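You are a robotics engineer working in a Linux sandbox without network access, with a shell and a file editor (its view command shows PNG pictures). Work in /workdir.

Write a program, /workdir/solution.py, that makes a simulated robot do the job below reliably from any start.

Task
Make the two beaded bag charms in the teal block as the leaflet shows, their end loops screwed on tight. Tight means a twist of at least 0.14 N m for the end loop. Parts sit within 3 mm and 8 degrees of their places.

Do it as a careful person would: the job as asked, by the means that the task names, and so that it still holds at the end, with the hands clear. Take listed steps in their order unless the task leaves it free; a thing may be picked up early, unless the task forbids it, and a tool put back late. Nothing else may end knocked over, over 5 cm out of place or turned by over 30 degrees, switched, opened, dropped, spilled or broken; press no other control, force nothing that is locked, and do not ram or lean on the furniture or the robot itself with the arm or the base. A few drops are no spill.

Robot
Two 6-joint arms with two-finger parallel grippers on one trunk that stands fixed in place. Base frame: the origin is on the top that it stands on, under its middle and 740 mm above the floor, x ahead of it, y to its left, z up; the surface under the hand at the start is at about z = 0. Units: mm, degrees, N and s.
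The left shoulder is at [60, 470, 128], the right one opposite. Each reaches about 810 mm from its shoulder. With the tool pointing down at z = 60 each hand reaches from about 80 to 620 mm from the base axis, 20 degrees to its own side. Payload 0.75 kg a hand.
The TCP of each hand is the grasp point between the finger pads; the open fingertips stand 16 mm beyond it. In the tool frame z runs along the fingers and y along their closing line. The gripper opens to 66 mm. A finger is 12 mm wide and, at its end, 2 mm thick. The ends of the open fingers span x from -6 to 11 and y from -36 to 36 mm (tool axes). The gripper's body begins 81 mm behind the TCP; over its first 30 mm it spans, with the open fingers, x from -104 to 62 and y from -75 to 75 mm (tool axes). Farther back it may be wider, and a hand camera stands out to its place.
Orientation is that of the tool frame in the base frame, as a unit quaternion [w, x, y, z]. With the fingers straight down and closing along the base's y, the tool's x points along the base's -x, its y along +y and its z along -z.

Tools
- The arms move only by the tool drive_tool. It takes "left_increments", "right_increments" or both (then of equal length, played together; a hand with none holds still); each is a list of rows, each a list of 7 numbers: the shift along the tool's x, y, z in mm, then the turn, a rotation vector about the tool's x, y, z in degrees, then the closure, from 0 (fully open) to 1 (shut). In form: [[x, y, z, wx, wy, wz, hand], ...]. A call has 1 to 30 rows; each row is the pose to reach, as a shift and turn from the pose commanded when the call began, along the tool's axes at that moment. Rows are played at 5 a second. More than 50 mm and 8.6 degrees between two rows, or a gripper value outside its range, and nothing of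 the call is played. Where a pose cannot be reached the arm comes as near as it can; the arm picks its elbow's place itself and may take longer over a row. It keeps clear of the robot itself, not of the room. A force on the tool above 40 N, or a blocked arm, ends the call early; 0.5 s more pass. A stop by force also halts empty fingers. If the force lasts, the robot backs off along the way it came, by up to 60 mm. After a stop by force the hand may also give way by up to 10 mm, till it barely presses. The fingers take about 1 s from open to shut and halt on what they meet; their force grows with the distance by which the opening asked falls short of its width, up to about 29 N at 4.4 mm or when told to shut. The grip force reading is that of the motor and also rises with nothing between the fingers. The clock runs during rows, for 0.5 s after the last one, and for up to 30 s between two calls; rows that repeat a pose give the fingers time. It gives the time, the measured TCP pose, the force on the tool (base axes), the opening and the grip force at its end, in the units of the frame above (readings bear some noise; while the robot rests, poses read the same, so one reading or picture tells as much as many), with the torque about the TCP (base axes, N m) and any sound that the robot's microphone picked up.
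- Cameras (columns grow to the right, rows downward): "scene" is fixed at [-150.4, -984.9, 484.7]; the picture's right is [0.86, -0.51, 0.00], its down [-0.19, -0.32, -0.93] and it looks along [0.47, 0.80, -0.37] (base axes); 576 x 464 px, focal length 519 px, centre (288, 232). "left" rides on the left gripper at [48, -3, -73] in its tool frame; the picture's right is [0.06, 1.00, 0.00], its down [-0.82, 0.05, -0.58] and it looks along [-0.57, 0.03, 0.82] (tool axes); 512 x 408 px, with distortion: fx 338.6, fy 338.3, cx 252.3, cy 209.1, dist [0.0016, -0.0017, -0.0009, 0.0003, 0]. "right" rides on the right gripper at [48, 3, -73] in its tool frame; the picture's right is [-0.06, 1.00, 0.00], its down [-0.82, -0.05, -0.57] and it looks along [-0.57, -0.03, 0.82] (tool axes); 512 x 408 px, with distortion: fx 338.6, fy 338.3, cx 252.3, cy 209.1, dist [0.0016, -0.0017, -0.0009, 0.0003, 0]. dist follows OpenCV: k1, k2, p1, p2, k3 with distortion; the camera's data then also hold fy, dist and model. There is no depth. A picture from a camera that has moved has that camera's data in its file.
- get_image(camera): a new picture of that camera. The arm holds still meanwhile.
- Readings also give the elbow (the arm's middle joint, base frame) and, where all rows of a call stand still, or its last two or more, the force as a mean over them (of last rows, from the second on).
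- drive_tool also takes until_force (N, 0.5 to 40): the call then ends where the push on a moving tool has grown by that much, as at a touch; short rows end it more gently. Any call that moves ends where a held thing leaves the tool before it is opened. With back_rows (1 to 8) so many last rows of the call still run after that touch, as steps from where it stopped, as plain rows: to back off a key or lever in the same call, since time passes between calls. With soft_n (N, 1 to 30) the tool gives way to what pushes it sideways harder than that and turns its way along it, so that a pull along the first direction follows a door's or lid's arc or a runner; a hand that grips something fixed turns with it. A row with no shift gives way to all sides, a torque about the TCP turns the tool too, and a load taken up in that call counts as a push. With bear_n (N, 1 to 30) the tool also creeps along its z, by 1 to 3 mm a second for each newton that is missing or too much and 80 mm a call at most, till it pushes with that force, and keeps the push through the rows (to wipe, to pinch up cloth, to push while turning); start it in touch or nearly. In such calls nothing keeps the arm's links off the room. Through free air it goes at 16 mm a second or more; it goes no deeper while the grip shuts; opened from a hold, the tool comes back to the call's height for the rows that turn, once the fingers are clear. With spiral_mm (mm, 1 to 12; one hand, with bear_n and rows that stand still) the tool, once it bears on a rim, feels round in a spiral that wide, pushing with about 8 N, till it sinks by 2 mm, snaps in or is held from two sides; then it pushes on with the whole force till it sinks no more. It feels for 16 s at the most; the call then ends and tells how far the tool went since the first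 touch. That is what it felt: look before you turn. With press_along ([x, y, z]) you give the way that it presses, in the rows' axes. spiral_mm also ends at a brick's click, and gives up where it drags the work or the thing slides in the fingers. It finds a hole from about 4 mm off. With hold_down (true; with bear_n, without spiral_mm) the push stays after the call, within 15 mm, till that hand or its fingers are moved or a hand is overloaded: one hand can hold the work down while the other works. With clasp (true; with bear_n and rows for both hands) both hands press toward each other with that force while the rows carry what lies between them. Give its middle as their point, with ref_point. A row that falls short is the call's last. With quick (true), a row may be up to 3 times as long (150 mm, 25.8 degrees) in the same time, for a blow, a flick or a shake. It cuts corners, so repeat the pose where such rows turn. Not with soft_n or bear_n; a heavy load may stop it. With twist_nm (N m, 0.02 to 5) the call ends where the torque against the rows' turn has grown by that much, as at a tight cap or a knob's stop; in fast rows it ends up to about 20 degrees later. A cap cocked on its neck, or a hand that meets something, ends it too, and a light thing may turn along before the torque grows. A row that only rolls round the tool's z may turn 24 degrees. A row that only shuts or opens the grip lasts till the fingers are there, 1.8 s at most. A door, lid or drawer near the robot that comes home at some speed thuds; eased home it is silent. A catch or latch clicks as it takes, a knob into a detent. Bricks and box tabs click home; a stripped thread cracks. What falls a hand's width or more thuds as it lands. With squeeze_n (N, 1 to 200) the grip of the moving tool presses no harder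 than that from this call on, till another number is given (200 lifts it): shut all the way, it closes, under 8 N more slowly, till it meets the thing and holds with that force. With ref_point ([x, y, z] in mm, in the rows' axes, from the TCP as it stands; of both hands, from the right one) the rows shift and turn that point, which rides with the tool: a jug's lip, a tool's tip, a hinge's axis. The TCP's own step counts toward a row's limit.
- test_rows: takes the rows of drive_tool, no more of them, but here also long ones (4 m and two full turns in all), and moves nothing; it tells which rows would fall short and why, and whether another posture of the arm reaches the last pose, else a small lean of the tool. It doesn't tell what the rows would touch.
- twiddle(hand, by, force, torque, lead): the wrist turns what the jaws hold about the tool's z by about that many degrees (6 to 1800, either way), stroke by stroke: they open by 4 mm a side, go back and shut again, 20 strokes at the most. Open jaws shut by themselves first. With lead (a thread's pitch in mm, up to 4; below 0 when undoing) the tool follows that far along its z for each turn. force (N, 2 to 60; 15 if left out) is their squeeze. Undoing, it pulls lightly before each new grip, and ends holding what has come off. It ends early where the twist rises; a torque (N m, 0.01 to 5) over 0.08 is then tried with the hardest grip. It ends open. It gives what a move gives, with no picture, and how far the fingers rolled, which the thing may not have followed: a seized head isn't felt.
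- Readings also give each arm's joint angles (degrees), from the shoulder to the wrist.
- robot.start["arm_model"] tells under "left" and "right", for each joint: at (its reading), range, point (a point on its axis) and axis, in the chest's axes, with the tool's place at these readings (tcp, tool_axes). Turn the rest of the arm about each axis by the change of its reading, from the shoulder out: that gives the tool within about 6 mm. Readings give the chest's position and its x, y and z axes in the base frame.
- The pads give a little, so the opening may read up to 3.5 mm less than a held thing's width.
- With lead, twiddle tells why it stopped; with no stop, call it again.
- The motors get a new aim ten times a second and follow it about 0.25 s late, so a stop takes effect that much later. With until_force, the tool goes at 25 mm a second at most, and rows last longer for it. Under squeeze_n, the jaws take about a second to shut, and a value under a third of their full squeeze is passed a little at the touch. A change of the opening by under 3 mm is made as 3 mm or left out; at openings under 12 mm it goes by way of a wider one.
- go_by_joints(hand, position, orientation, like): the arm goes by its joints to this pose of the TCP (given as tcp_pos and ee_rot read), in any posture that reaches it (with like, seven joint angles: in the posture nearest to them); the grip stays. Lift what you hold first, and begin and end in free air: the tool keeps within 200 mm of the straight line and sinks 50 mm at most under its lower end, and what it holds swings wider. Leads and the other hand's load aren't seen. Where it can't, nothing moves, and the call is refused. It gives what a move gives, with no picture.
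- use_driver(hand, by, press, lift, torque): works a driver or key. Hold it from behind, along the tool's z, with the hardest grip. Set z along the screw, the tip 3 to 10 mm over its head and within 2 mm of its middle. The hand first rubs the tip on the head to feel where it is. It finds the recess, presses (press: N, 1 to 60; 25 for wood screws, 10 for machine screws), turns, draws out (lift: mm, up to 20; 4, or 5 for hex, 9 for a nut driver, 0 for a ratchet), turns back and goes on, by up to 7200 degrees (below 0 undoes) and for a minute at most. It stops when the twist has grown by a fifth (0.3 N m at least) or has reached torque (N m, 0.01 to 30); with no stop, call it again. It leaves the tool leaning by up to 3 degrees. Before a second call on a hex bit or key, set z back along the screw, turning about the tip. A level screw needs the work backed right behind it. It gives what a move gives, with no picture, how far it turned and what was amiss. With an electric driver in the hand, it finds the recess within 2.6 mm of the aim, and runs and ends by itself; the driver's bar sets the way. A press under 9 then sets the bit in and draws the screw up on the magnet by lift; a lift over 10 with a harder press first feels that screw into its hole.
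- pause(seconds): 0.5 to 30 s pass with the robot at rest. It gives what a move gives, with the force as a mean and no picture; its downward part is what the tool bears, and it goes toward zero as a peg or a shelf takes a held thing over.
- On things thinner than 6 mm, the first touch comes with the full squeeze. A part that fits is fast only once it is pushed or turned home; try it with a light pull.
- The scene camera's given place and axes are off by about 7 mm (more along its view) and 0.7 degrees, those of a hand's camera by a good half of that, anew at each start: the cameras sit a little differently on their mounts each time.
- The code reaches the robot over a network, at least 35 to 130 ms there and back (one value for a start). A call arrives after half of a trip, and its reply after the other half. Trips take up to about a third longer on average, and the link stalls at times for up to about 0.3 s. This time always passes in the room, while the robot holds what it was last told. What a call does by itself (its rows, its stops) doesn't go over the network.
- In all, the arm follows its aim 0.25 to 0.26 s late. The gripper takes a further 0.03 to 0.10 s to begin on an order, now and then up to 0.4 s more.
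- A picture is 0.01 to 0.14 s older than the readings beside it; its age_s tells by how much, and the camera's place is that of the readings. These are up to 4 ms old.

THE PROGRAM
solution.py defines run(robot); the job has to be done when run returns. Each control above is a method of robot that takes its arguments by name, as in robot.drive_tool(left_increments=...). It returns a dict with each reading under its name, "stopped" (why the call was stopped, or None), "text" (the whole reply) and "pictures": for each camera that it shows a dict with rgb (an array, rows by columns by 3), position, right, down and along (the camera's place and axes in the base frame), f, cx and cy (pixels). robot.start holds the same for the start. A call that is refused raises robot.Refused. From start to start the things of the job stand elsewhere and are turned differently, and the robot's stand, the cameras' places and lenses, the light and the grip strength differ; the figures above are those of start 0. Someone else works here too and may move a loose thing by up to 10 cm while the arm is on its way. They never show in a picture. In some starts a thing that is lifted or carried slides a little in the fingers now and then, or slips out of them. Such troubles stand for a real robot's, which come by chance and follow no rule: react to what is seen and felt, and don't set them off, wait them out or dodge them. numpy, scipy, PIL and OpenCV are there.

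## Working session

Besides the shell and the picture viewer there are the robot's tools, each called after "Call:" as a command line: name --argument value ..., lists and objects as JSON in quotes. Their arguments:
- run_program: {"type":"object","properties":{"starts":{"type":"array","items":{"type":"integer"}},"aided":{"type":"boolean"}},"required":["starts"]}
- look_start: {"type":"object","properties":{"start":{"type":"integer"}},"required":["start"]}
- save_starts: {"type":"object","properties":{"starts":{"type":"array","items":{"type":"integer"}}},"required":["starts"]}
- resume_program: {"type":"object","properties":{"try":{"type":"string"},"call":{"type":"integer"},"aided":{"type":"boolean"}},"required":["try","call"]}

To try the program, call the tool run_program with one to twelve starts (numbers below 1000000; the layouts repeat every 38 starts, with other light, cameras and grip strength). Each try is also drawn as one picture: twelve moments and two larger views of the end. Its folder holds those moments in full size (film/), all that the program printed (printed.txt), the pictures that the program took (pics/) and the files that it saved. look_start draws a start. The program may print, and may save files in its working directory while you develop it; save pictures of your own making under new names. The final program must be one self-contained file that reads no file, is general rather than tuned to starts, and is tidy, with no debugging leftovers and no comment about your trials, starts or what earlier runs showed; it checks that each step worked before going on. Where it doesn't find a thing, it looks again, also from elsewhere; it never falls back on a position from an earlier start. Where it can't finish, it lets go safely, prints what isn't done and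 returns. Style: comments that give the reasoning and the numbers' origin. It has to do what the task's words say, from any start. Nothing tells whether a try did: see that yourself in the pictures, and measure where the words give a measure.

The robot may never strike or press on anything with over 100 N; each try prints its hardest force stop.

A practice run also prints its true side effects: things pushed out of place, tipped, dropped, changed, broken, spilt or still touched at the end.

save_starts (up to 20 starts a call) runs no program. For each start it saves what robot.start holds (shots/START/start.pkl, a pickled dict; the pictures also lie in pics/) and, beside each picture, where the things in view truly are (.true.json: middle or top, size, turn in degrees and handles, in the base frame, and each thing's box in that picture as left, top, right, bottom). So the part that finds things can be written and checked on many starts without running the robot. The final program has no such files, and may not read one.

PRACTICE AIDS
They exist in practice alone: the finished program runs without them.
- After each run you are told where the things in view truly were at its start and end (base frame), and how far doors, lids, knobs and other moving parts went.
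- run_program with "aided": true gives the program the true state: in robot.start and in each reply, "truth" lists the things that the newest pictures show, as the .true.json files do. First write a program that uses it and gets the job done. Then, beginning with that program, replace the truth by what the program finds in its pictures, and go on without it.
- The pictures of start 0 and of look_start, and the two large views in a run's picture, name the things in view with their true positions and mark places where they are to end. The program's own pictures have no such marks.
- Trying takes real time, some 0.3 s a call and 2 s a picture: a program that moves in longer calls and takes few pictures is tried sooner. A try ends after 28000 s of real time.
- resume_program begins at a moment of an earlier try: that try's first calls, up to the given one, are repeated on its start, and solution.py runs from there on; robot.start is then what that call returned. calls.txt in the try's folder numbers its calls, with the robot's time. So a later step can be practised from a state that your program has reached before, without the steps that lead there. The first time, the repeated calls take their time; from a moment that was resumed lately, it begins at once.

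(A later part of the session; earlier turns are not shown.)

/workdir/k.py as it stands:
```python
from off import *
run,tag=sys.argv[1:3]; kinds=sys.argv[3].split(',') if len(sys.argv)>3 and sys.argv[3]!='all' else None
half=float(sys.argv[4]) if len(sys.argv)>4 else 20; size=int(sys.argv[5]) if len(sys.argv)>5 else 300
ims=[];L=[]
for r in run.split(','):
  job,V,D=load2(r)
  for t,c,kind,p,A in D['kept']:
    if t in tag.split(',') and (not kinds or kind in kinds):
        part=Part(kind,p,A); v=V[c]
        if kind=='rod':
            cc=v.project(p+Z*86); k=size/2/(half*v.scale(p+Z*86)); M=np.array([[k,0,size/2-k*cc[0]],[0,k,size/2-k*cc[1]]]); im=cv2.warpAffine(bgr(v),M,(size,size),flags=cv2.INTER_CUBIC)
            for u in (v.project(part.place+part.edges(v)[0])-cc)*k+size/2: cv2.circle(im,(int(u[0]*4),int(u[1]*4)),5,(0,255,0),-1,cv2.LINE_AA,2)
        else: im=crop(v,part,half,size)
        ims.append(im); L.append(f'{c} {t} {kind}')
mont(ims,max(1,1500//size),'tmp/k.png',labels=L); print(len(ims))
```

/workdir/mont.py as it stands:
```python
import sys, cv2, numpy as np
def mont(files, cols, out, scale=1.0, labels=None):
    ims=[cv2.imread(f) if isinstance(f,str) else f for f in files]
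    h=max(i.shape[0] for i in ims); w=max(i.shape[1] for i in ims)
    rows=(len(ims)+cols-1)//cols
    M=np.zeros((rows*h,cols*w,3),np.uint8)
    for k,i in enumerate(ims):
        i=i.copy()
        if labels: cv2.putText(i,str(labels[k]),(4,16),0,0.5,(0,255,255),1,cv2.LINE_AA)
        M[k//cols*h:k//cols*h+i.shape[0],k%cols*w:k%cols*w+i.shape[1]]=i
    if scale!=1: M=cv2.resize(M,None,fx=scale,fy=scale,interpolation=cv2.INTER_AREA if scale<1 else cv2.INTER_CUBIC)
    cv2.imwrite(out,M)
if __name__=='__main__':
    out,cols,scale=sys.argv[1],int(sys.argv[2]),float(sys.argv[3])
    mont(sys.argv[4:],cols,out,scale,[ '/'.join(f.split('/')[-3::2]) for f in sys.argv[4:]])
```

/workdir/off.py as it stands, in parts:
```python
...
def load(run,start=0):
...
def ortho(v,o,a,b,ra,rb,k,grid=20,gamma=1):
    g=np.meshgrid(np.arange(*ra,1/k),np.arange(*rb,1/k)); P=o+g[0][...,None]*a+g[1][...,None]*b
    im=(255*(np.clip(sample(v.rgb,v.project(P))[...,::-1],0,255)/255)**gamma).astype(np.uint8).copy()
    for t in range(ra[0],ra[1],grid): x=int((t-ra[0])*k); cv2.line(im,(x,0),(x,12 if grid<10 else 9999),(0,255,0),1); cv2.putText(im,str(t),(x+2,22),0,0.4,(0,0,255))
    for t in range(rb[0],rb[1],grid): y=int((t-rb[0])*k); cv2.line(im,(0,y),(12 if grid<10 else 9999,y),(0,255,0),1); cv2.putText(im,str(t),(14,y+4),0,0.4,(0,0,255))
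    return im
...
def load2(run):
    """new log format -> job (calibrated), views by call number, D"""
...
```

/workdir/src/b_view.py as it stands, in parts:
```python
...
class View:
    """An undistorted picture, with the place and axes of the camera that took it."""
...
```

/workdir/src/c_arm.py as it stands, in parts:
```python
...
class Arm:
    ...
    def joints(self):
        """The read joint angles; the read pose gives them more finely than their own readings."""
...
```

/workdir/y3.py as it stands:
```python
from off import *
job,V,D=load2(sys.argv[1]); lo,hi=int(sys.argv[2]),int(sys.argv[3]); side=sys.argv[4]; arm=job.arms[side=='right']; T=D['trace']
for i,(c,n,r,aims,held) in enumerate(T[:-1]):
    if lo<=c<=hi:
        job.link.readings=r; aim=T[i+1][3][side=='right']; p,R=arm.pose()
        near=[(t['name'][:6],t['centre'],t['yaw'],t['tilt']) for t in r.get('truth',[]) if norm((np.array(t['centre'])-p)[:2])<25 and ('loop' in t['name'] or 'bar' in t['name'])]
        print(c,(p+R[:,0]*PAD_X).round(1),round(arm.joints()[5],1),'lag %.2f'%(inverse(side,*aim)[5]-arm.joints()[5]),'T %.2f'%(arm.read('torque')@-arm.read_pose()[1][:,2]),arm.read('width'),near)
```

```bash
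cd /workdir; python st.py 029 | cut -c1-170; grep -B9 -A14 'held thing left' runs/029_start17/notes.txt | cut -c1-140
```

```text
taken bar 13 x [1.4  1.46 2.7  3.3  3.3 ] | dx [-1.2  -1.14 -0.4  -0.3  -0.3 ] | rz [-0.7 -0.7  0.   0.4  0.4] | match [0.7  0.77 0.9  0.95 0.96]
taken bead 70 x [1.2  1.94 3.3  4.35 4.7 ] | dx [-1.5 -0.8 -0.2  0.4  0.6] | rz [-9.2  -6.8  -0.15  8.76 11.  ] | match [0.2  0.47 0.86 0.98 1.  ]
taken loop 32 x [1.6  2.46 3.5  4.84 7.9 ] | dx [-1.4  -0.64 -0.1   0.79  3.3 ] | rz [-2.8  -2.4  -0.3   2.09  2.4 ] | match [0.49 0.53 0.68 0.81 0.85]
   ! 029_start14 267 375 taken gold [ 3.4 -0.1 12.6] [-0.5 -0.1 -0.4] [-0.1  0.7 10.9] 0.45
   ! 029_start15 155 254 taken black [ 2.2  0.  15.3] [-1.5  0.  -0.3] [ 0.1 -0.2 -7.7] 0.2
   ! 029_start15 496 769 taken loop [ 3.4  0.5 11.2] [-0.5  0.5  0. ] [-0.4 -0.7 -1.1] 0.49
   ! 029_start16 271 407 taken gold [ 2.9  0.1 13. ] [-0.9  0.1 -0.1] [-0.   0.4 11. ] 0.38
   ! 029_start17 398 599 taken loop [7.9 0.5 8.2] [ 3.3  0.5 -3.8] [-2.5  1.2 -1.7] 0.61
   ! 029_start18 169 250 taken gold [ 2.4  0.2 13.2] [-0.3  0.2 -0.2] [ 0.   0.8 -3.5] 0.45
held bar 13 dx [-0.1 -0.1  0.   0.1  0.1] | dz [0. 0. 0. 0. 0.] | ry [-0.1  -0.04  0.2   0.44  0.5 ] | match [0.82 0.83 0.93 0.97 0.98]
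held bead 70 dx [-0.4 -0.2 -0.   0.3  0.5] | dz [-0.1  -0.05  0.   -0.    0.1 ] | ry [-2.5  -1.16  0.4   2.06  3.4 ] | match [0.59 0.71 0.88 0.98 1.  ]
held loop 31 dx [-0.3 -0.2  0.1  0.3  0.5] | dz [ 0.   0.   0.  -0.   0.1] | ry [-2.2  -1.25  0.    1.45  2.3 ] | match [0.49 0.52 0.69 0.84 0.85]
rod  72 x [-1.5  -0.64  0.2   1.25  1.8 ] | y [-1.5  -0.99 -0.1   0.75  1.4 ] | score [ 2.6   4.98  8.55 11.7  13.2 ] | match [0.7  0.74 0.87 0.98 1.  ]
   ! 029_start14 184 280 rod [ 0.   1.1 -0. ] 2.6 0.91
entry  60 z [-10.6   -8.15  -6.45  -5.39  -5.1 ] | F [-2.2   1.38  2.7   3.5   3.8 ]
touch  12 z [-6.2  -6.09 -5.2  -4.66 -4.6 ] | F [ 6.1   6.32  8.8  11.89 13.1 ]
down  118 z [-2.4  -1.1   0.05  1.    3.3 ]
seated  12 z [-0.4  -0.29  0.2   0.84  0.9 ]
bottom  60 z [-1.  -0.4  0.2  1.1  1.6]
placed bar 12 x [-0.8  -0.74  0.4   1.21  1.6 ] | y [-0.9  -0.84 -0.05  0.73  1.5 ] | score [75.   75.55 82.5  87.35 89.  ]
placed bead 60 x [-1.8  -1.12  0.    1.51  2.5 ] | y [-1.6 -1.2  0.   1.1  1.5] | score [26.   28.   43.5  51.15 55.  ]
placed loop 12 x [-0.4  -0.4   0.05  1.    1.  ] | y [-1.6  -1.44  0.    0.8   0.8 ] | score [32.   32.55 35.5  40.9  42.  ]
again bar 13 score [ 60.   65.4  81.   93.4 106. ] | match [0.68 0.69 0.78 0.88 0.88]
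again bead 80 score [-76.   -44.55  69.    77.    81.  ] | match [0.   0.   0.93 1.   1.  ]
again loop 33 score [20.  28.4 60.  80.  81. ] | match [0.42 0.56 0.8  0.96 0.98]
   ! 029_start13 106 183 again green [ 331.6 -152.5   10.6] [ 7.3 -4.4  3.1] 90 -58 0.0 0.88
   ! 029_start14 88 154 again red [188.5 314.4  10.8] [15.3 -1.   1.8] 90 -76 0.0 1.08
   ! 029_start15 179 293 again white [321.7 125.6  11. ] [ -4.1 -16.9   1. ] 60 -18 0.0 0.36
   ! 029_start16 121 206 again green [ 365.2 -281.6   10.5] [ 3.2 -1.1  3. ] 60 -55 0.0 0.74
   ! 029_start17 299 451 again gold [ 181.9 -310.5    9.9] [-3.4 14.1  5.4] 60 -44 0.0 0.62
   ! 029_start17 386 573 again loop [120.5 -27.    7.9] [ 4.5 10.7 -0.1] 90 20 0.42 0.09
   ! 029_start17 393 594 again loop [119.5 -30.1   8. ] [ 4.   7.3 -0. ] 90 23 0.52 0.12
   ! 029_start18 97 163 again red [119.5 -16.5  10.8] [  7.7 -11.8   1.8] 90 -58 0.0 0.82
   T 029_start15 175 287 TROUBLE the white is not in the fingers as it should be
   T 029_start17 295 445 TROUBLE the gold is not in the fingers as it should be
   T 029_start17 377 556 TROUBLE stopped in row 6 (right hand): the held thing left the tool; the commanded pose is now the measured one
   T 029_start18 93 157 TROUBLE the red is not in the fingers as it should be
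grip [21, 23, 28, 33, 33, 33]
362 536 entry (0, 0) [ 0.3  0.3 -5.9] [-0.3, 1.1, 2.7]
363 537 bottom [ 0.4 -0.2  1. ]
366 540 placed yellow [-0.7  0.4  0. ] 50 [16.] 0.12
366 540 == PUT loop left
366 540 fetch loop right [101.3 -73.8   8. ] -168 25 7.8 [364.9  -2.2  21.3]
369 547 again loop [101.  -74.3   7.9] [-0.3 -0.5 -0.1] 90 47 0.64 0.25
372 550 down loop [ 0.2 -0.4  0.9]
373 552 gripped 15.3 28.4
374 552 taken loop [ 4.9 -0.1 13.7] [ 0.2 -0.1  0. ] [ 0.4  1.2 -0.1] 0.59
377 556 TROUBLE stopped in row 6 (right hand): the held thing left the tool; the commanded pose is now the measured one
383 565 found loop [116.  -37.8   8. ] 90 36 2
383 565 fetch loop right [116.  -37.8   8. ] 72 50 15.8 [279.  123.3  13.6]
386 573 again loop [120.5 -27.    7.9] [ 4.5 10.7 -0.1] 90 20 0.42 0.09
390 584 found loop [115.5 -37.5   8. ] 90 29 2
390 584 fetch loop right [115.5 -37.5   8. ] 72 50 32.0 [279.  123.3  13.6]
393 594 again loop [119.5 -30.1   8. ] [ 4.   7.3 -0. ] 90 23 0.52 0.12
396 598 down loop [-0.2  0.1 -0.7]
397 599 gripped 14.3 27.3
398 599 taken loop [7.9 0.5 8.2] [ 3.3  0.5 -3.8] [-2.5  1.2 -1.7] 0.61
403 608 held loop [7.9 0.5 8.2] [ 0.1 -0.4 -0. ] [-0.  -0.8  1.4] 0.49 
405 611 set down [ 0.9 -0.1  0.3]
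407 614 fetch loop left [291.1 124.4   6. ] -71 0 5.7 None
412 626 again loop [291.3 125.3   6. ] [0.2 0.9 0. ] 0 47 0.69 0.14
415 630 down loop [-0.9 -0.3  0. ]
```

```bash
cd /workdir; python k.py 029_start17 hover,taken,held loop 35 300; sed -n '/^374 /,/^378 /p' runs/029_start17/calls.txt | cut -c1-200; python y3.py 029_start17 374 378 right 2>&1 | cut -c1-200 | tail
```

```text
18
374 551.7 s get_image
375 552.7 s drive_tool
376 555.5 s drive_tool
377 556.3 s go_by_joints
378 557.9 s drive_tool
375 [106.5 -74.8  54.2] -127.1 lag -0.06 T 0.02 14.8 [('end lo', [93.0, -79.0, 41.0], -83.0, 90)]
376 [106.2 -74.8 240.8] -114.0 lag 0.00 T 0.04 0.0 []
377 [106.1 -75.2 240.9] -113.8 lag -0.15 T -0.01 0.0 []
378 [106.1 -75.1 241.1] -113.8 lag -0.17 T 0.02 36.0 []
```

View /workdir/tmp/k.png

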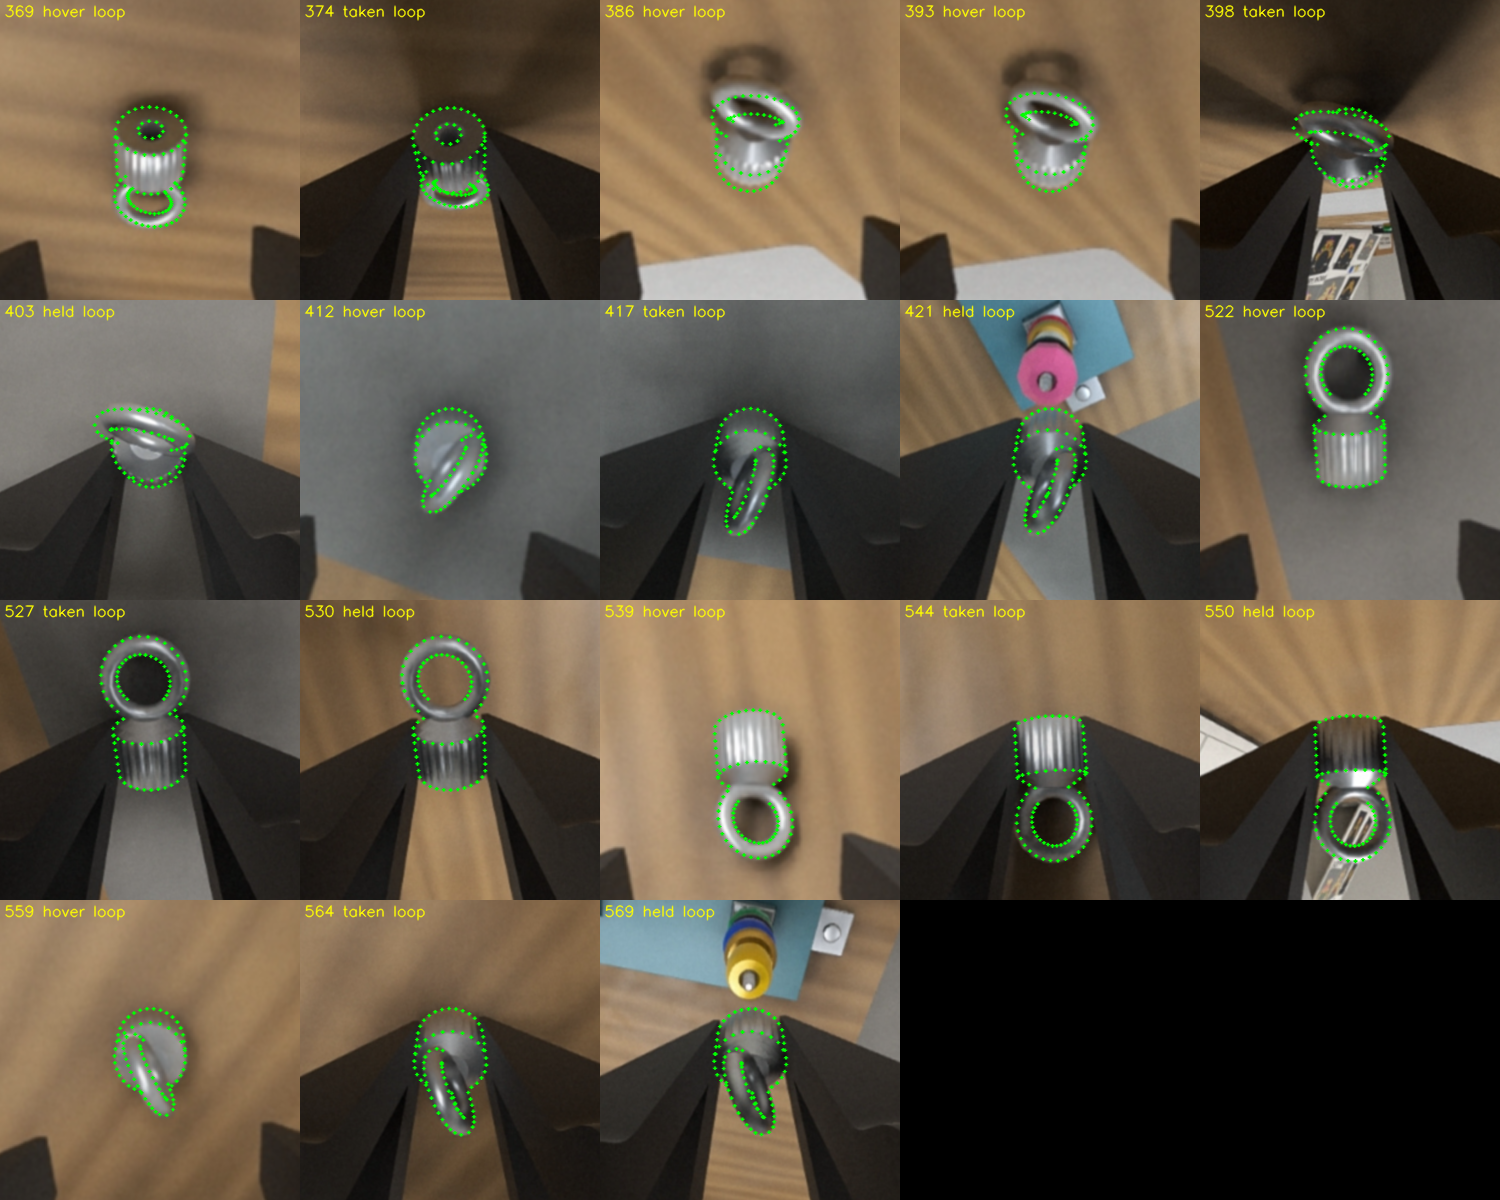

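Call:
run_program --starts '[19,20,21,22,23,24]' --aided true

```text
start 19: the program ran to its end; ended at 1027 s after 648 calls; force stops 0; side effects: none; picture: runs/030_start19/film.png
truly, at the start (base frame, mm): charm bar middle [338.0, 94.0, 49.0], turned -75.0 degrees; round bead middle [195.0, 269.0, 9.0], turned 4.0 degrees; long bead middle [110.0, 33.0, 10.0], turned 158.0 degrees; faceted bead middle [315.0, 221.0, 8.0], turned -167.0 degrees; charm bar middle [234.0, -169.0, 49.0], turned -56.0 degrees; faceted bead middle [302.0, -86.0, 8.0], turned 140.0 degrees; flat bead middle [111.0, 78.0, 5.0], turned -74.0 degrees; round bead middle [232.0, 121.0, 9.0], turned -15.0 degrees; flat bead middle [254.0, -270.0, 5.0], turned 157.0 degrees; long bead middle [1.0, -85.0, 10.0], turned -114.0 degrees; end loop middle [40.0, 180.0, 8.0], turned -121.0 degrees; end loop middle [183.0, -272.0, 8.0], turned -20.0 degrees; leaflet middle [490.0, -2.0, 133.0], turned -84.0 degrees; bead pattern card middle [499.0, -416.0, 133.0], turned -88.0 degrees
truly, at the end (base frame, mm): charm bar middle [210.0, 2.0, 63.0], turned -93.0 degrees; round bead middle [210.0, 3.0, 43.0], turned -13.0 degrees; flat bead middle [210.0, 2.0, 56.0], turned -161.0 degrees; long bead middle [209.0, 2.0, 71.0], turned 107.0 degrees; flat bead middle [210.0, -82.0, 53.0], turned -63.0 degrees; faceted bead middle [210.0, 2.0, 97.0], turned 159.0 degrees; charm bar middle [210.0, -82.0, 63.0], turned -93.0 degrees; faceted bead middle [210.0, -82.0, 41.0], turned 162.0 degrees; flat bead middle [210.0, 2.0, 85.0], turned -150.0 degrees; round bead middle [210.0, -82.0, 67.0], turned 97.0 degrees; flat bead middle [210.0, -83.0, 80.0], turned 161.0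 degrees; long bead middle [210.0, -83.0, 95.0], turned -66.0 degrees; end loop middle [209.0, 1.0, 121.0], turned -126.0 degrees; end loop middle [210.0, -83.0, 121.0], turned -93.0 degrees; bead pattern card middle [499.0, -416.0, 133.0], turned -88.0 degrees; sign post middle [253.0, -783.0, 103.0], turned 90.0 degrees
done 648
troubles: []

start 20: the program ran to its end; ended at 29 s after 17 calls; force stops 1, the hardest at 40 N; side effects: none; picture: runs/030_start20/film.png
truly, at the start (base frame, mm): charm bar middle [196.0, 126.0, 49.0], turned -72.0 degrees; round bead middle [206.0, 185.0, 9.0], turned 37.0 degrees; flat bead middle [189.0, -98.0, 5.0], turned -111.0 degrees; long bead middle [22.0, 145.0, 10.0], turned 52.0 degrees; flat bead middle [40.0, 63.0, 5.0], turned 93.0 degrees; faceted bead middle [204.0, 33.0, 8.0], turned -14.0 degrees; charm bar middle [44.0, -138.0, 49.0], turned -72.0 degrees; faceted bead middle [112.0, -91.0, 8.0], turned 116.0 degrees; flat bead middle [77.0, 290.0, 5.0], turned 48.0 degrees; round bead middle [24.0, 204.0, 9.0], turned -140.0 degrees; flat bead middle [97.0, -138.0, 5.0], turned 6.0 degrees; long bead middle [253.0, 62.0, 10.0], turned -84.0 degrees; end loop middle [187.0, 268.0, 8.0], turned 51.0 degrees; end loop middle [87.0, -209.0, 8.0], turned -15.0 degrees; bead pattern card middle [348.0, -325.0, 133.0], turned -92.0 degrees; leaflet middle [404.0, 150.0, 133.0], turned -89.0 degrees
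truly, at the end (base frame, mm): charm bar middle [196.0, 126.0, 49.0], turned -72.0 degrees; round bead middle [206.0, 185.0, 9.0], turned 37.0 degrees; flat bead middle [189.0, -98.0, 5.0], turned -111.0 degrees; long bead middle [22.0, 145.0, 10.0], turned 52.0 degrees; flat bead middle [40.0, 63.0, 5.0], turned 93.0 degrees; faceted bead middle [204.0, 33.0, 8.0], turned -14.0 degrees; charm bar middle [44.0, -138.0, 49.0], turned -72.0 degrees; faceted bead middle [112.0, -91.0, 8.0], turned 116.0 degrees; flat bead middle [77.0, 290.0, 5.0], turned 48.0 degrees; round bead middle [24.0, 204.0, 9.0], turned -140.0 degrees; flat bead middle [97.0, -138.0, 5.0], turned 6.0 degrees; long bead middle [253.0, 62.0, 10.0], turned -84.0 degrees; end loop middle [187.0, 268.0, 8.0], turned 51.0 degrees; end loop middle [87.0, -209.0, 8.0], turned -15.0 degrees; bead pattern card middle [348.0, -325.0, 133.0], turned -92.0 degrees; leaflet middle [404.0, 150.0, 133.0], turned -89.0 degrees
FAILED Trouble('stopped in row 12 (left hand): the force on the tool passed its limit at 40 N (the readings are from after the stop); the commanded pose is now the measured one')
troubles: []

start 21: the program ran to its end; ended at 985 s after 664 calls; force stops 0; side effects: none; picture: runs/030_start21/film.png
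truly, at the start (base frame, mm): charm bar middle [189.0, 89.0, 49.0], turned -93.0 degrees; round bead middle [106.0, 131.0, 9.0], turned 162.0 degrees; flat bead middle [396.0, -41.0, 5.0], turned -107.0 degrees; long bead middle [427.0, 68.0, 10.0], turned 98.0 degrees; flat bead middle [275.0, -237.0, 5.0], turned -18.0 degrees; faceted bead middle [355.0, 152.0, 8.0], turned -68.0 degrees; charm bar middle [394.0, -208.0, 49.0], turned -67.0 degrees; faceted bead middle [375.0, 59.0, 8.0], turned -39.0 degrees; flat bead middle [238.0, 235.0, 5.0], turned -107.0 degrees; round bead middle [119.0, 207.0, 9.0], turned -83.0 degrees; flat bead middle [336.0, -36.0, 5.0], turned -139.0 degrees; long bead middle [230.0, -180.0, 10.0], turned 162.0 degrees; end loop middle [310.0, 103.0, 8.0], turned -25.0 degrees; end loop middle [378.0, -103.0, 8.0], turned -95.0 degrees; leaflet middle [552.0, -4.0, 133.0], turned -91.0 degrees; bead pattern card middle [453.0, -376.0, 133.0], turned -99.0 degrees
truly, at the end (base frame, mm): charm bar middle [260.0, 2.0, 63.0], turned -90.0 degrees; round bead middle [260.0, 1.0, 43.0], turned 169.0 degrees; flat bead middle [260.0, -83.0, 80.0], turned -105.0 degrees; long bead middle [260.0, 1.0, 71.0], turned 98.0 degrees; flat bead middle [260.0, -83.0, 53.0], turned -10.0 degrees; faceted bead middle [260.0, 1.0, 97.0], turned -89.0 degrees; charm bar middle [260.0, -82.0, 63.0], turned -91.0 degrees; faceted bead middle [260.0, -83.0, 41.0], turned -31.0 degrees; flat bead middle [260.0, 1.0, 85.0], turned -127.0 degrees; round bead middle [260.0, -83.0, 67.0], turned 163.0 degrees; flat bead middle [261.0, 1.0, 56.0], turned -129.0 degrees; long bead middle [260.0, -83.0, 95.0], turned 165.0 degrees; end loop middle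 [261.0, 2.0, 121.0], turned -7.0 degrees; end loop middle [260.0, -83.0, 121.0], turned -94.0 degrees; bead pattern card middle [453.0, -376.0, 133.0], turned -99.0 degrees; round stone middle [270.0, 555.0, 8.0], turned -90.0 degrees
done 664
troubles: []

start 22: the program ran to its end; ended at 991 s after 620 calls; force stops 0; side effects: none; picture: runs/030_start22/film.png
truly, at the start (base frame, mm): charm bar middle [260.0, 173.0, 49.0], turned -130.0 degrees; round bead middle [85.0, 200.0, 9.0], turned 70.0 degrees; flat bead middle [49.0, -352.0, 5.0], turned 83.0 degrees; long bead middle [139.0, 203.0, 10.0], turned 179.0 degrees; faceted bead middle [211.0, 203.0, 8.0], turned 64.0 degrees; faceted bead middle [285.0, -7.0, 8.0], turned -55.0 degrees; flat bead middle [236.0, 317.0, 5.0], turned -8.0 degrees; round bead middle [140.0, 133.0, 9.0], turned -150.0 degrees; flat bead middle [110.0, -344.0, 5.0], turned 178.0 degrees; long bead middle [26.0, -250.0, 10.0], turned 117.0 degrees; end loop middle [30.0, 292.0, 8.0], turned -37.0 degrees; end loop middle [325.0, -75.0, 8.0], turned 15.0 degrees; bead pattern card middle [448.0, -410.0, 133.0], turned -74.0 degrees; round stone middle [220.0, 555.0, 8.0], turned -90.0 degrees; oval stone middle [155.0, 560.0, 8.0], turned -65.0 degrees; sign post middle [205.0, -815.0, 103.0], turned 90.0 degrees
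truly, at the end (base frame, mm): charm bar middle [210.0, 2.0, 63.0], turned 179.0 degrees; round bead middle [210.0, 1.0, 43.0], turned 88.0 degrees; flat bead middle [211.0, -82.0, 80.0], turned 149.0 degrees; long bead middle [210.0, 2.0, 71.0], turned 178.0 degrees; flat bead middle [210.0, -82.0, 53.0], turned 175.0 degrees; faceted bead middle [211.0, 2.0, 97.0], turned 47.0 degrees; charm bar middle [210.0, -82.0, 63.0], turned -3.0 degrees; faceted bead middle [211.0, -81.0, 41.0], turned -25.0 degrees; flat bead middle [211.0, 2.0, 85.0], turned -42.0 degrees; round bead middle [211.0, -82.0, 67.0], turned 85.0 degrees; flat bead middle [210.0, 2.0, 56.0], turned 40.0 degrees; long bead middle [211.0, -82.0, 95.0], turned 77.0 degrees; end loop middle [209.0, 2.0, 121.0], turned 153.0 degrees; end loop middle [210.0, -83.0, 121.0], turned -96.0 degrees; bead pattern card middle [448.0, -410.0, 133.0], turned -74.0 degrees; round stone middle [220.0, 555.0, 8.0], turned -90.0 degrees
done 620
troubles: []

start 23: the program ran to its end; ended at 880 s after 578 calls; force stops 0; side effects: none; picture: runs/030_start23/film.png
truly, at the start (base frame, mm): charm bar middle [382.0, -12.0, 49.0], turned -70.0 degrees; round bead middle [221.0, 101.0, 9.0], turned -74.0 degrees; flat bead middle [360.0, -270.0, 5.0], turned 109.0 degrees; long bead middle [175.0, -10.0, 10.0], turned 42.0 degrees; flat bead middle [323.0, -537.0, 5.0], turned -20.0 degrees; faceted bead middle [311.0, 4.0, 8.0], turned 18.0 degrees; charm bar middle [289.0, -326.0, 49.0], turned -98.0 degrees; flat bead middle [430.0, -68.0, 5.0], turned 180.0 degrees; round bead middle [132.0, 19.0, 9.0], turned -49.0 degrees; flat bead middle [412.0, -219.0, 5.0], turned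 35.0 degrees; long bead middle [378.0, -162.0, 10.0], turned 110.0 degrees; end loop middle [293.0, 224.0, 8.0], turned 3.0 degrees; end loop middle [352.0, -364.0, 8.0], turned -106.0 degrees; leaflet middle [600.0, -125.0, 133.0], turned -94.0 degrees; round stone middle [320.0, 455.0, 8.0], turned -90.0 degrees; oval stone middle [255.0, 460.0, 8.0], turned -65.0 degrees
truly, at the end (base frame, mm): charm bar middle [310.0, -98.0, 63.0], turned -91.0 degrees; flat bead middle [310.0, -183.0, 80.0], turned 129.0 degrees; flat bead middle [310.0, -183.0, 53.0], turned 41.0 degrees; faceted bead middle [310.0, -98.0, 97.0], turned -59.0 degrees; charm bar middle [310.0, -182.0, 63.0], turned -1.0 degrees; faceted bead middle [310.0, -182.0, 41.0], turned 78.0 degrees; round bead middle [310.0, -183.0, 67.0], turned -74.0 degrees; long bead middle [310.0, -183.0, 95.0], turned 144.0 degrees; end loop middle [310.0, -97.0, 121.0], turned 143.0 degrees; end loop middle [310.0, -183.0, 121.0], turned -93.0 degrees; oval stone middle [255.0, 460.0, 8.0], turned -65.0 degrees; round stone middle [320.0, 455.0, 8.0], turned -90.0 degrees; bead pattern card middle [596.0, -525.0, 133.0], turned -78.0 degrees
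done 578
troubles: []

start 24: the program ran to its end; ended at 910 s after 574 calls; force stops 0; side effects: none; picture: runs/030_start24/film.png
truly, at the start (base frame, mm): charm bar middle [350.0, -4.0, 49.0], turned -105.0 degrees; round bead middle [272.0, 138.0, 9.0], turned -176.0 degrees; flat bead middle [172.0, -197.0, 5.0], turned -129.0 degrees; long bead middle [352.0, 88.0, 10.0], turned 152.0 degrees; flat bead middle [339.0, -53.0, 5.0], turned 26.0 degrees; faceted bead middle [144.0, 179.0, 8.0], turned 83.0 degrees; faceted bead middle [274.0, -284.0, 8.0], turned 109.0 degrees; flat bead middle [296.0, 216.0, 5.0], turned -51.0 degrees; round bead middle [183.0, 96.0, 9.0], turned 38.0 degrees; flat bead middle [137.0, -374.0, 5.0], turned 52.0 degrees; long bead middle [115.0, -230.0, 10.0], turned -85.0 degrees; end loop middle [14.0, 190.0, 8.0], turned 148.0 degrees; end loop middle [225.0, -255.0, 8.0], turned 16.0 degrees; leaflet middle [492.0, -40.0, 133.0], turned -89.0 degrees; bead pattern card middle [435.0, -477.0, 133.0], turned -73.0 degrees
truly, at the end (base frame, mm): charm bar middle [210.0, 2.0, 63.0], turned -92.0 degrees; round bead middle [209.0, 3.0, 43.0], turned 174.0 degrees; flat bead middle [209.0, 2.0, 56.0], turned -178.0 degrees; long bead middle [210.0, 3.0, 71.0], turned 140.0 degrees; flat bead middle [210.0, -83.0, 53.0], turned 33.0 degrees; faceted bead middle [210.0, 3.0, 97.0], turned 74.0 degrees; charm bar middle [210.0, -82.0, 63.0], turned 177.0 degrees; faceted bead middle [210.0, -82.0, 41.0], turned 151.0 degrees; flat bead middle [209.0, 2.0, 85.0], turned -77.0 degrees; round bead middle [211.0, -82.0, 67.0], turned 83.0 degrees; flat bead middle [210.0, -83.0, 80.0], turned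 -46.0 degrees; long bead middle [210.0, -83.0, 95.0], turned -105.0 degrees; end loop middle [210.0, 1.0, 121.0], turned -50.0 degrees; end loop middle [210.0, -83.0, 121.0], turned -92.0 degrees; bead pattern card middle [435.0, -477.0, 133.0], turned -73.0 degrees
done 574
troubles: []
```

View /workdir/runs/030_start20/film.png

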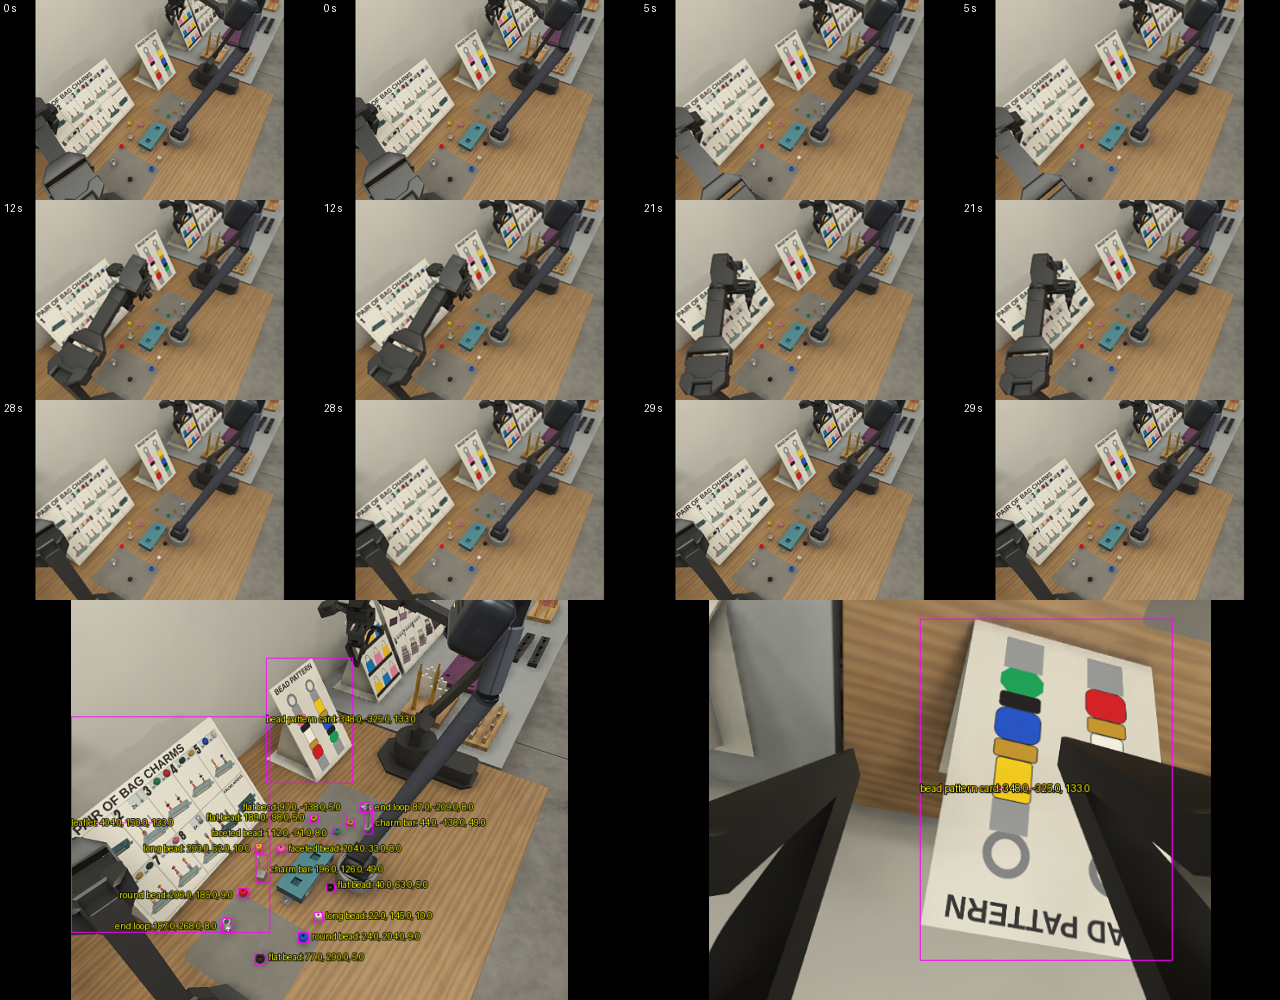

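```bash
cd /workdir; python - <<'E'
from off import *
job,V,D=load2('030_start20')
for c,n,r,aims,h in D['trace']:
    a=job.arms[0]; job.link.readings=r
    print(c,n,r['left_tcp_pos'],np.round(a.joints()),r['left_elbow'],r['left_contact_force'],r['stopped'] and 'STOP')
import json
for t in json.load(open('shots/20/pics/'+[f for f in __import__('os').listdir('shots/20/pics') if 'scene' in f and 'true' in f][0])): 
    if 'card' in str(t) or 'leaflet' in str(t): print(t)
E
```

```text
1 drive_tool [318.7, 401.8, 312.4] [-15. -15.  90.   0. 106. -15.] [39.8, 475.1, 432.9] [-4.2, 0.3, -4.9] None
2 drive_tool [252.4, 429.9, 313.9] [-12. -29. 100.  -0. 107.   3.] [-30.0, 489.0, 420.1] [3.8, -0.9, 4.0] None
3 go_by_joints [251.7, 430.6, 313.6] [-12. -29. 101.  -0. 107.   3.] [-31.0, 489.0, 419.9] [-1.1, 0.2, -1.5] None
4 drive_tool [251.7, 430.5, 313.6] [-12. -29. 101.  -0. 107.   3.] [-31.0, 489.0, 419.9] [-0.4, 0.8, -0.7] None
5 drive_tool [251.7, 430.5, 313.6] [-12. -29. 101.  -0. 107.   3.] [-31.0, 489.0, 419.9] [-0.2, 0.2, -1.4] None
6 go_by_joints [251.7, 430.5, 313.7] [-12. -29. 101.  -0. 107.   3.] [-31.0, 489.0, 419.9] [-0.2, 0.9, -1.1] None
7 drive_tool [132.0, 259.8, 307.0] [-75. -28. 102.   4. 100. -29.] [35.9, 556.1, 420.8] [0.5, 0.7, 1.1] None
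9 drive_tool [129.9, 139.9, 309.9] [-83.  -3.  78.   8. 104. -81.] [66.1, 427.0, 431.1] [-0.5, 6.6, -5.4] None
11 drive_tool [220.5, 140.8, 309.8] [ -66.    9.   63.    3.  115. -155.] [103.9, 373.1, 415.1] [-2.8, 6.2, -3.9] None
13 drive_tool [228.7, 221.3, 316.1] [-53.  -8.  82.  -4. 108.   3.] [71.9, 454.0, 432.9] [3.7, -5.2, 5.0] None
14 drive_tool [219.6, 259.7, 310.0] [-47. -17.  92.  -8. 104.  86.] [39.9, 491.0, 432.9] [3.7, -3.6, 3.8] None
16 drive_tool [474.8, 360.4, 314.2] [-11.  18.  49.  -9. 112.  78.] [205.1, 442.0, 395.9] [5.6, -1.0, 8.5] STOP
17 go_by_joints [474.8, 360.4, 314.2] [-11.  18.  49.  -9. 112.  78.] [205.1, 442.0, 395.9] [7.3, -2.2, 5.9] None
```

```bash
cd /workdir; cat > z2.py <<'E'
from off import *
import os
ims=[];L=[]
for s in range(38):
    S=pickle.load(open(f'shots/{s}/start.pkl','rb'))
    T={}
    for f in glob.glob(f'shots/{s}/pics/*.true.json'):
        J=json.load(open(f))
        for t in (J if isinstance(J,list) else J.get('things',[])):
            if 'leaflet' in t['name'] or 'bead pattern' in t['name']: T[t['name'][:4]]=(np.round(t['middle'][:2]),round(t.get('turn',t.get('turned',0)) or 0))
    v=View(S['pictures']['scene'])
    print(s,np.round(v.place),T)
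    im=ortho(v,np.zeros(3),X,-Y,(0,900),(-600,600),0.25,grid=100)
    ims.append(im);L.append(str(s))
mont(ims[:21],7,'tmp/k.png',labels=L[:21]); mont(ims[21:],7,'tmp/k2.png',labels=L[21:])
E
python z2.py 2>&1 | cut -c1-150 | sed 's/array//g'
```

```text
Traceback (most recent call last):
  File "/workdir/z2.py", line 10, in <module>
    if 'leaflet' in t['name'] or 'bead pattern' in t['name']: T[t['name'][:4]]=(np.round(t['middle'][:2]),round(t.get('turn',t.get('turned',0)) or 0))
                                                                                         ~^^^^^^^^^^
KeyError: 'middle'
```

```bash
cd /workdir; python -c "
import json,glob
print([t for t in json.load(open(glob.glob('shots/20/pics/*scene.true.json')[0])) if 'leaf' in t['name']])"; sed -i "s/t\['middle'\]\[:2\]/(t.get('middle') or t.get('top') or t.get('center') or t.get('centre') or t.get('pos'))[:2]/" z2.py;  python z2.py 2>&1 | cut -c1-150 | sed 's/array//g'
```

```text
0 [-150. -985.  485.] {'leaf': (([543., -41.]), 0), 'bead': (([ 490., -496.]), 0)}
1 [-477. -653.  386.] {'leaf': (([568.,  36.]), 0), 'bead': (([ 578., -460.]), 0)}
2 [-202. -189. 1382.] {'leaf': (([600.,   9.]), 0), 'bead': (([ 577., -367.]), 0)}
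3 [-79.  -5. 656.] {'leaf': (([556., -93.]), 0)}
4 [-475.  436.  512.] {'leaf': (([604.,  -9.]), 0)}
5 [ -10. -232. 1075.] {'leaf': (([645.,  11.]), 0), 'bead': (([ 664., -325.]), 0)}
6 [-235.  596.  538.] {'leaf': (([512., -32.]), 0), 'bead': (([ 475., -376.]), 0)}
7 [-103.   14.  635.] {'bead': (([ 400., -347.]), 0)}
8 [-101. -240. 1037.] {'leaf': (([607., -29.]), 0), 'bead': (([ 564., -445.]), 0)}
9 [-212.  369.  881.] {'leaf': (([508.,  28.]), 0), 'bead': (([ 493., -314.]), 0)}
10 [-303.  834.  889.] {'leaf': (([513.,  68.]), 0), 'bead': (([ 453., -358.]), 0)}
11 [-100.   18.  638.] {'leaf': (([554., 139.]), 0), 'bead': (([ 496., -298.]), 0)}
12 [-208. -419.  919.] {'bead': (([ 454., -324.]), 0)}
13 [-337.  470.  484.] {'leaf': (([514., -40.]), 0), 'bead': (([ 441., -476.]), 0)}
14 [-371. -391.  898.] {'bead': (([ 466., -340.]), 0)}
15 [-91.   2. 643.] {'bead': (([ 374., -411.]), 0)}
16 [ -82.  -96. 1059.] {'leaf': (([605., -44.]), 0), 'bead': (([ 614., -375.]), 0)}
17 [-92. -15. 643.] {'leaf': (([543., -31.]), 0), 'bead': (([ 518., -421.]), 0)}
18 [-148.  -92. 1098.] {'bead': (([ 482., -398.]), 0)}
19 [-350.  547.  708.] {'leaf': (([490.,  -2.]), 0), 'bead': (([ 499., -416.]), 0)}
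20 [-236.  547.  904.] {'bead': (([ 348., -325.]), 0), 'leaf': (([404., 150.]), 0)}
21 [-340.  583. 1084.] {'leaf': (([552.,  -4.]), 0), 'bead': (([ 453., -376.]), 0)}
22 [-724.  807.  501.] {'bead': (([ 448., -410.]), 0)}
23 [-199. -314. 1459.] {'leaf': (([ 600., -125.]), 0)}
24 [-558.  355.  355.] {'leaf': (([492., -40.]), 0), 'bead': (([ 435., -477.]), 0)}
25 [-415. -614.  611.] {'leaf': (([563.,  36.]), 0), 'bead': (([ 456., -469.]), 0)}
26 [-148. -195. 1002.] {'bead': (([ 468., -424.]), 0)}
27 [-109.   75. 1373.] {'leaf': (([659., -83.]), 0)}
28 [-299.  618.  368.] {'leaf': (([555., -63.]), 0), 'bead': (([ 540., -458.]), 0)}
29 [-103.  -14.  634.] {'leaf': (([502., -44.]), 0)}
30 [  -7.  -28. 1060.] {'leaf': (([561., -79.]), 0)}
31 [-89. -22. 648.] {'leaf': (([641.,   6.]), 0)}
32 [-231.   62. 1350.] {'leaf': (([659., -59.]), 0), 'bead': (([ 627., -424.]), 0)}
33 [-105.  -91. 1282.] {'leaf': (([607., -26.]), 0), 'bead': (([ 478., -434.]), 0)}
34 [-132.  531.  799.] {'leaf': (([563.,  40.]), 0), 'bead': (([ 501., -333.]), 0)}
35 [-144. -729. 1183.] {}
36 [-220.  526.  895.] {'leaf': (([500.,   8.]), 0), 'bead': (([ 477., -361.]), 0)}
37 [-354.  408.  735.] {'leaf': (([548., -91.]), 0), 'bead': (([ 509., -459.]), 0)}Traceback (most recent call last):
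  File "<string>", line 3, in <module>
    print([t for t in json.load(open(glob.glob('shots/20/pics/*scene.true.json')[0])) if 'leaf' in t['name']])
                                                                                                   ~^^^^^^^^
TypeError: string indices must be integers, not 'str'
```

View /workdir/tmp/k.png

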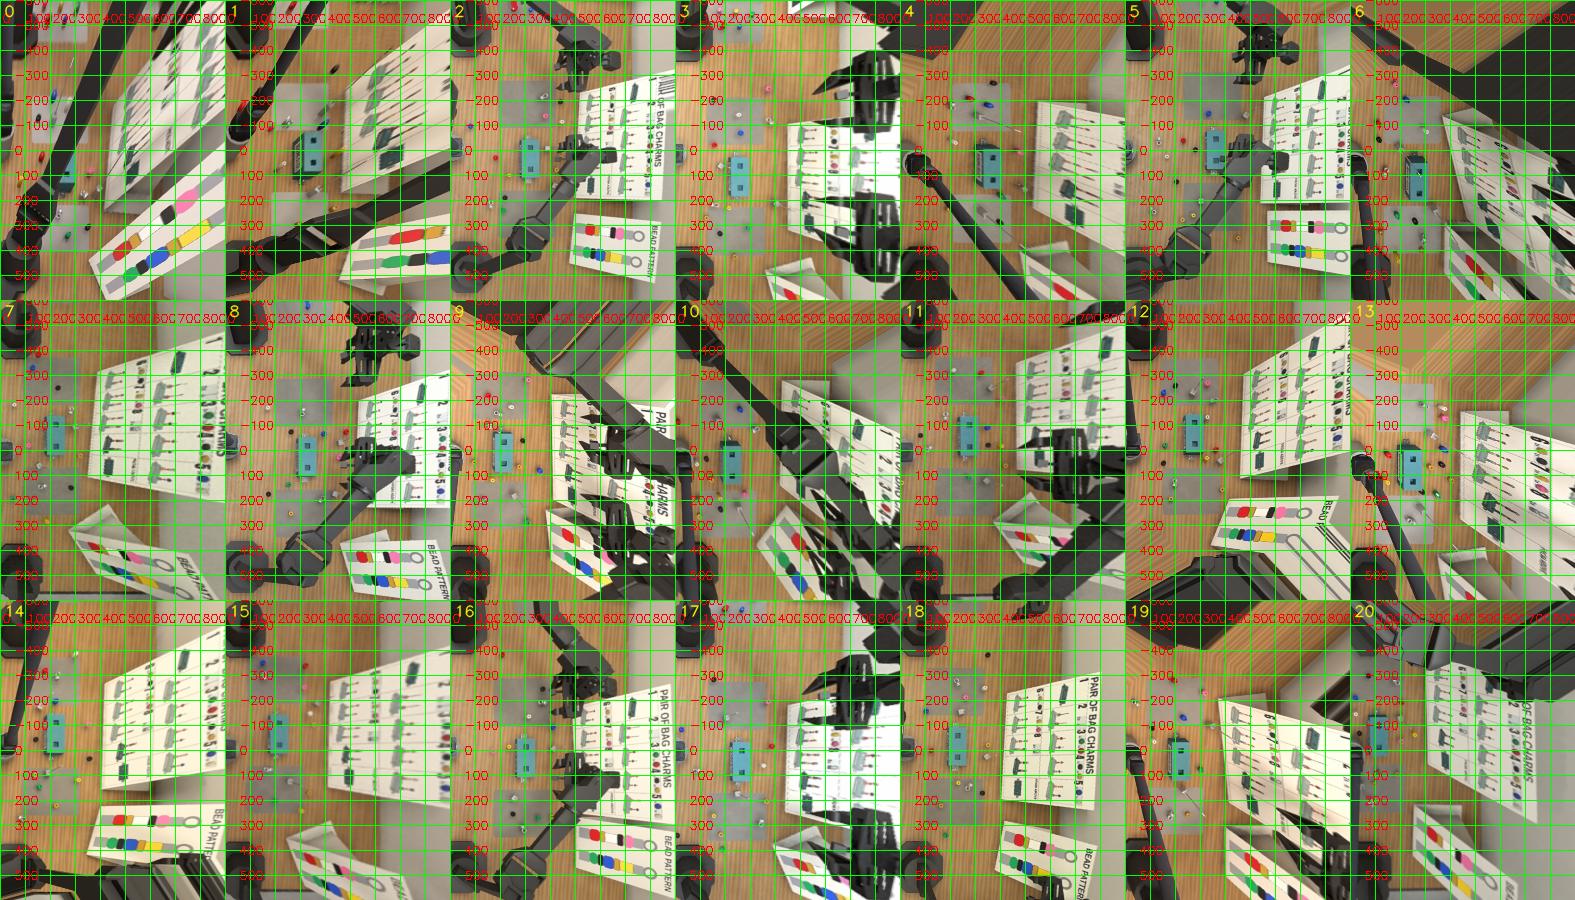

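```bash
cd /workdir; cat > z3.py <<'E'
from off import *
ims=[]
for s in (0,1,25,35,22,24):
    S=pickle.load(open(f'shots/{s}/start.pkl','rb')); ims.append(S['pictures']['scene']['rgb'][...,::-1].copy())
mont(ims,3,'tmp/k.png')
E
python z3.py; grep -n "robot_balls\|self.fixed" src/*.py | cut -c1-160
```

```text
src/e_room.py:26:def robot_balls():
src/g_cell.py:21:        self.block, self.fixed = None, robot_balls()
src/g_cell.py:28:        return np.vstack([self.fixed] + [part.balls() for part in parts if part is not but])
src/g_cell.py:80:                    and clearance(arm.side, q, OPENING, robot_balls()) > 45):
src/g_cell.py:149:        self.fixed = np.vstack([robot_balls(), block_balls(self.block), find_boards(plan.paper())])
src/g_cell.py:160:            if taken < 4 and slack(q) > 0 and clearance(arm.side, q, OPENING, self.fixed) > 30:
src/g_cell.py:194:        interest = (np.exp(-(distance / radius) ** 4) + 0.03 * np.exp(-distance / 300)) * (gaps(self.fixed, TABLE) > 8)
src/h_job.py:336:        obstacles = np.vstack([above(self.fixed, BLOCK_TOP)] + others)
src/h_job.py:451:        runs = ndimage.label([clearance(arm.side, np.r_[q[:5], angle], 36, self.fixed) > 12 for angle in angles])[0]
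```

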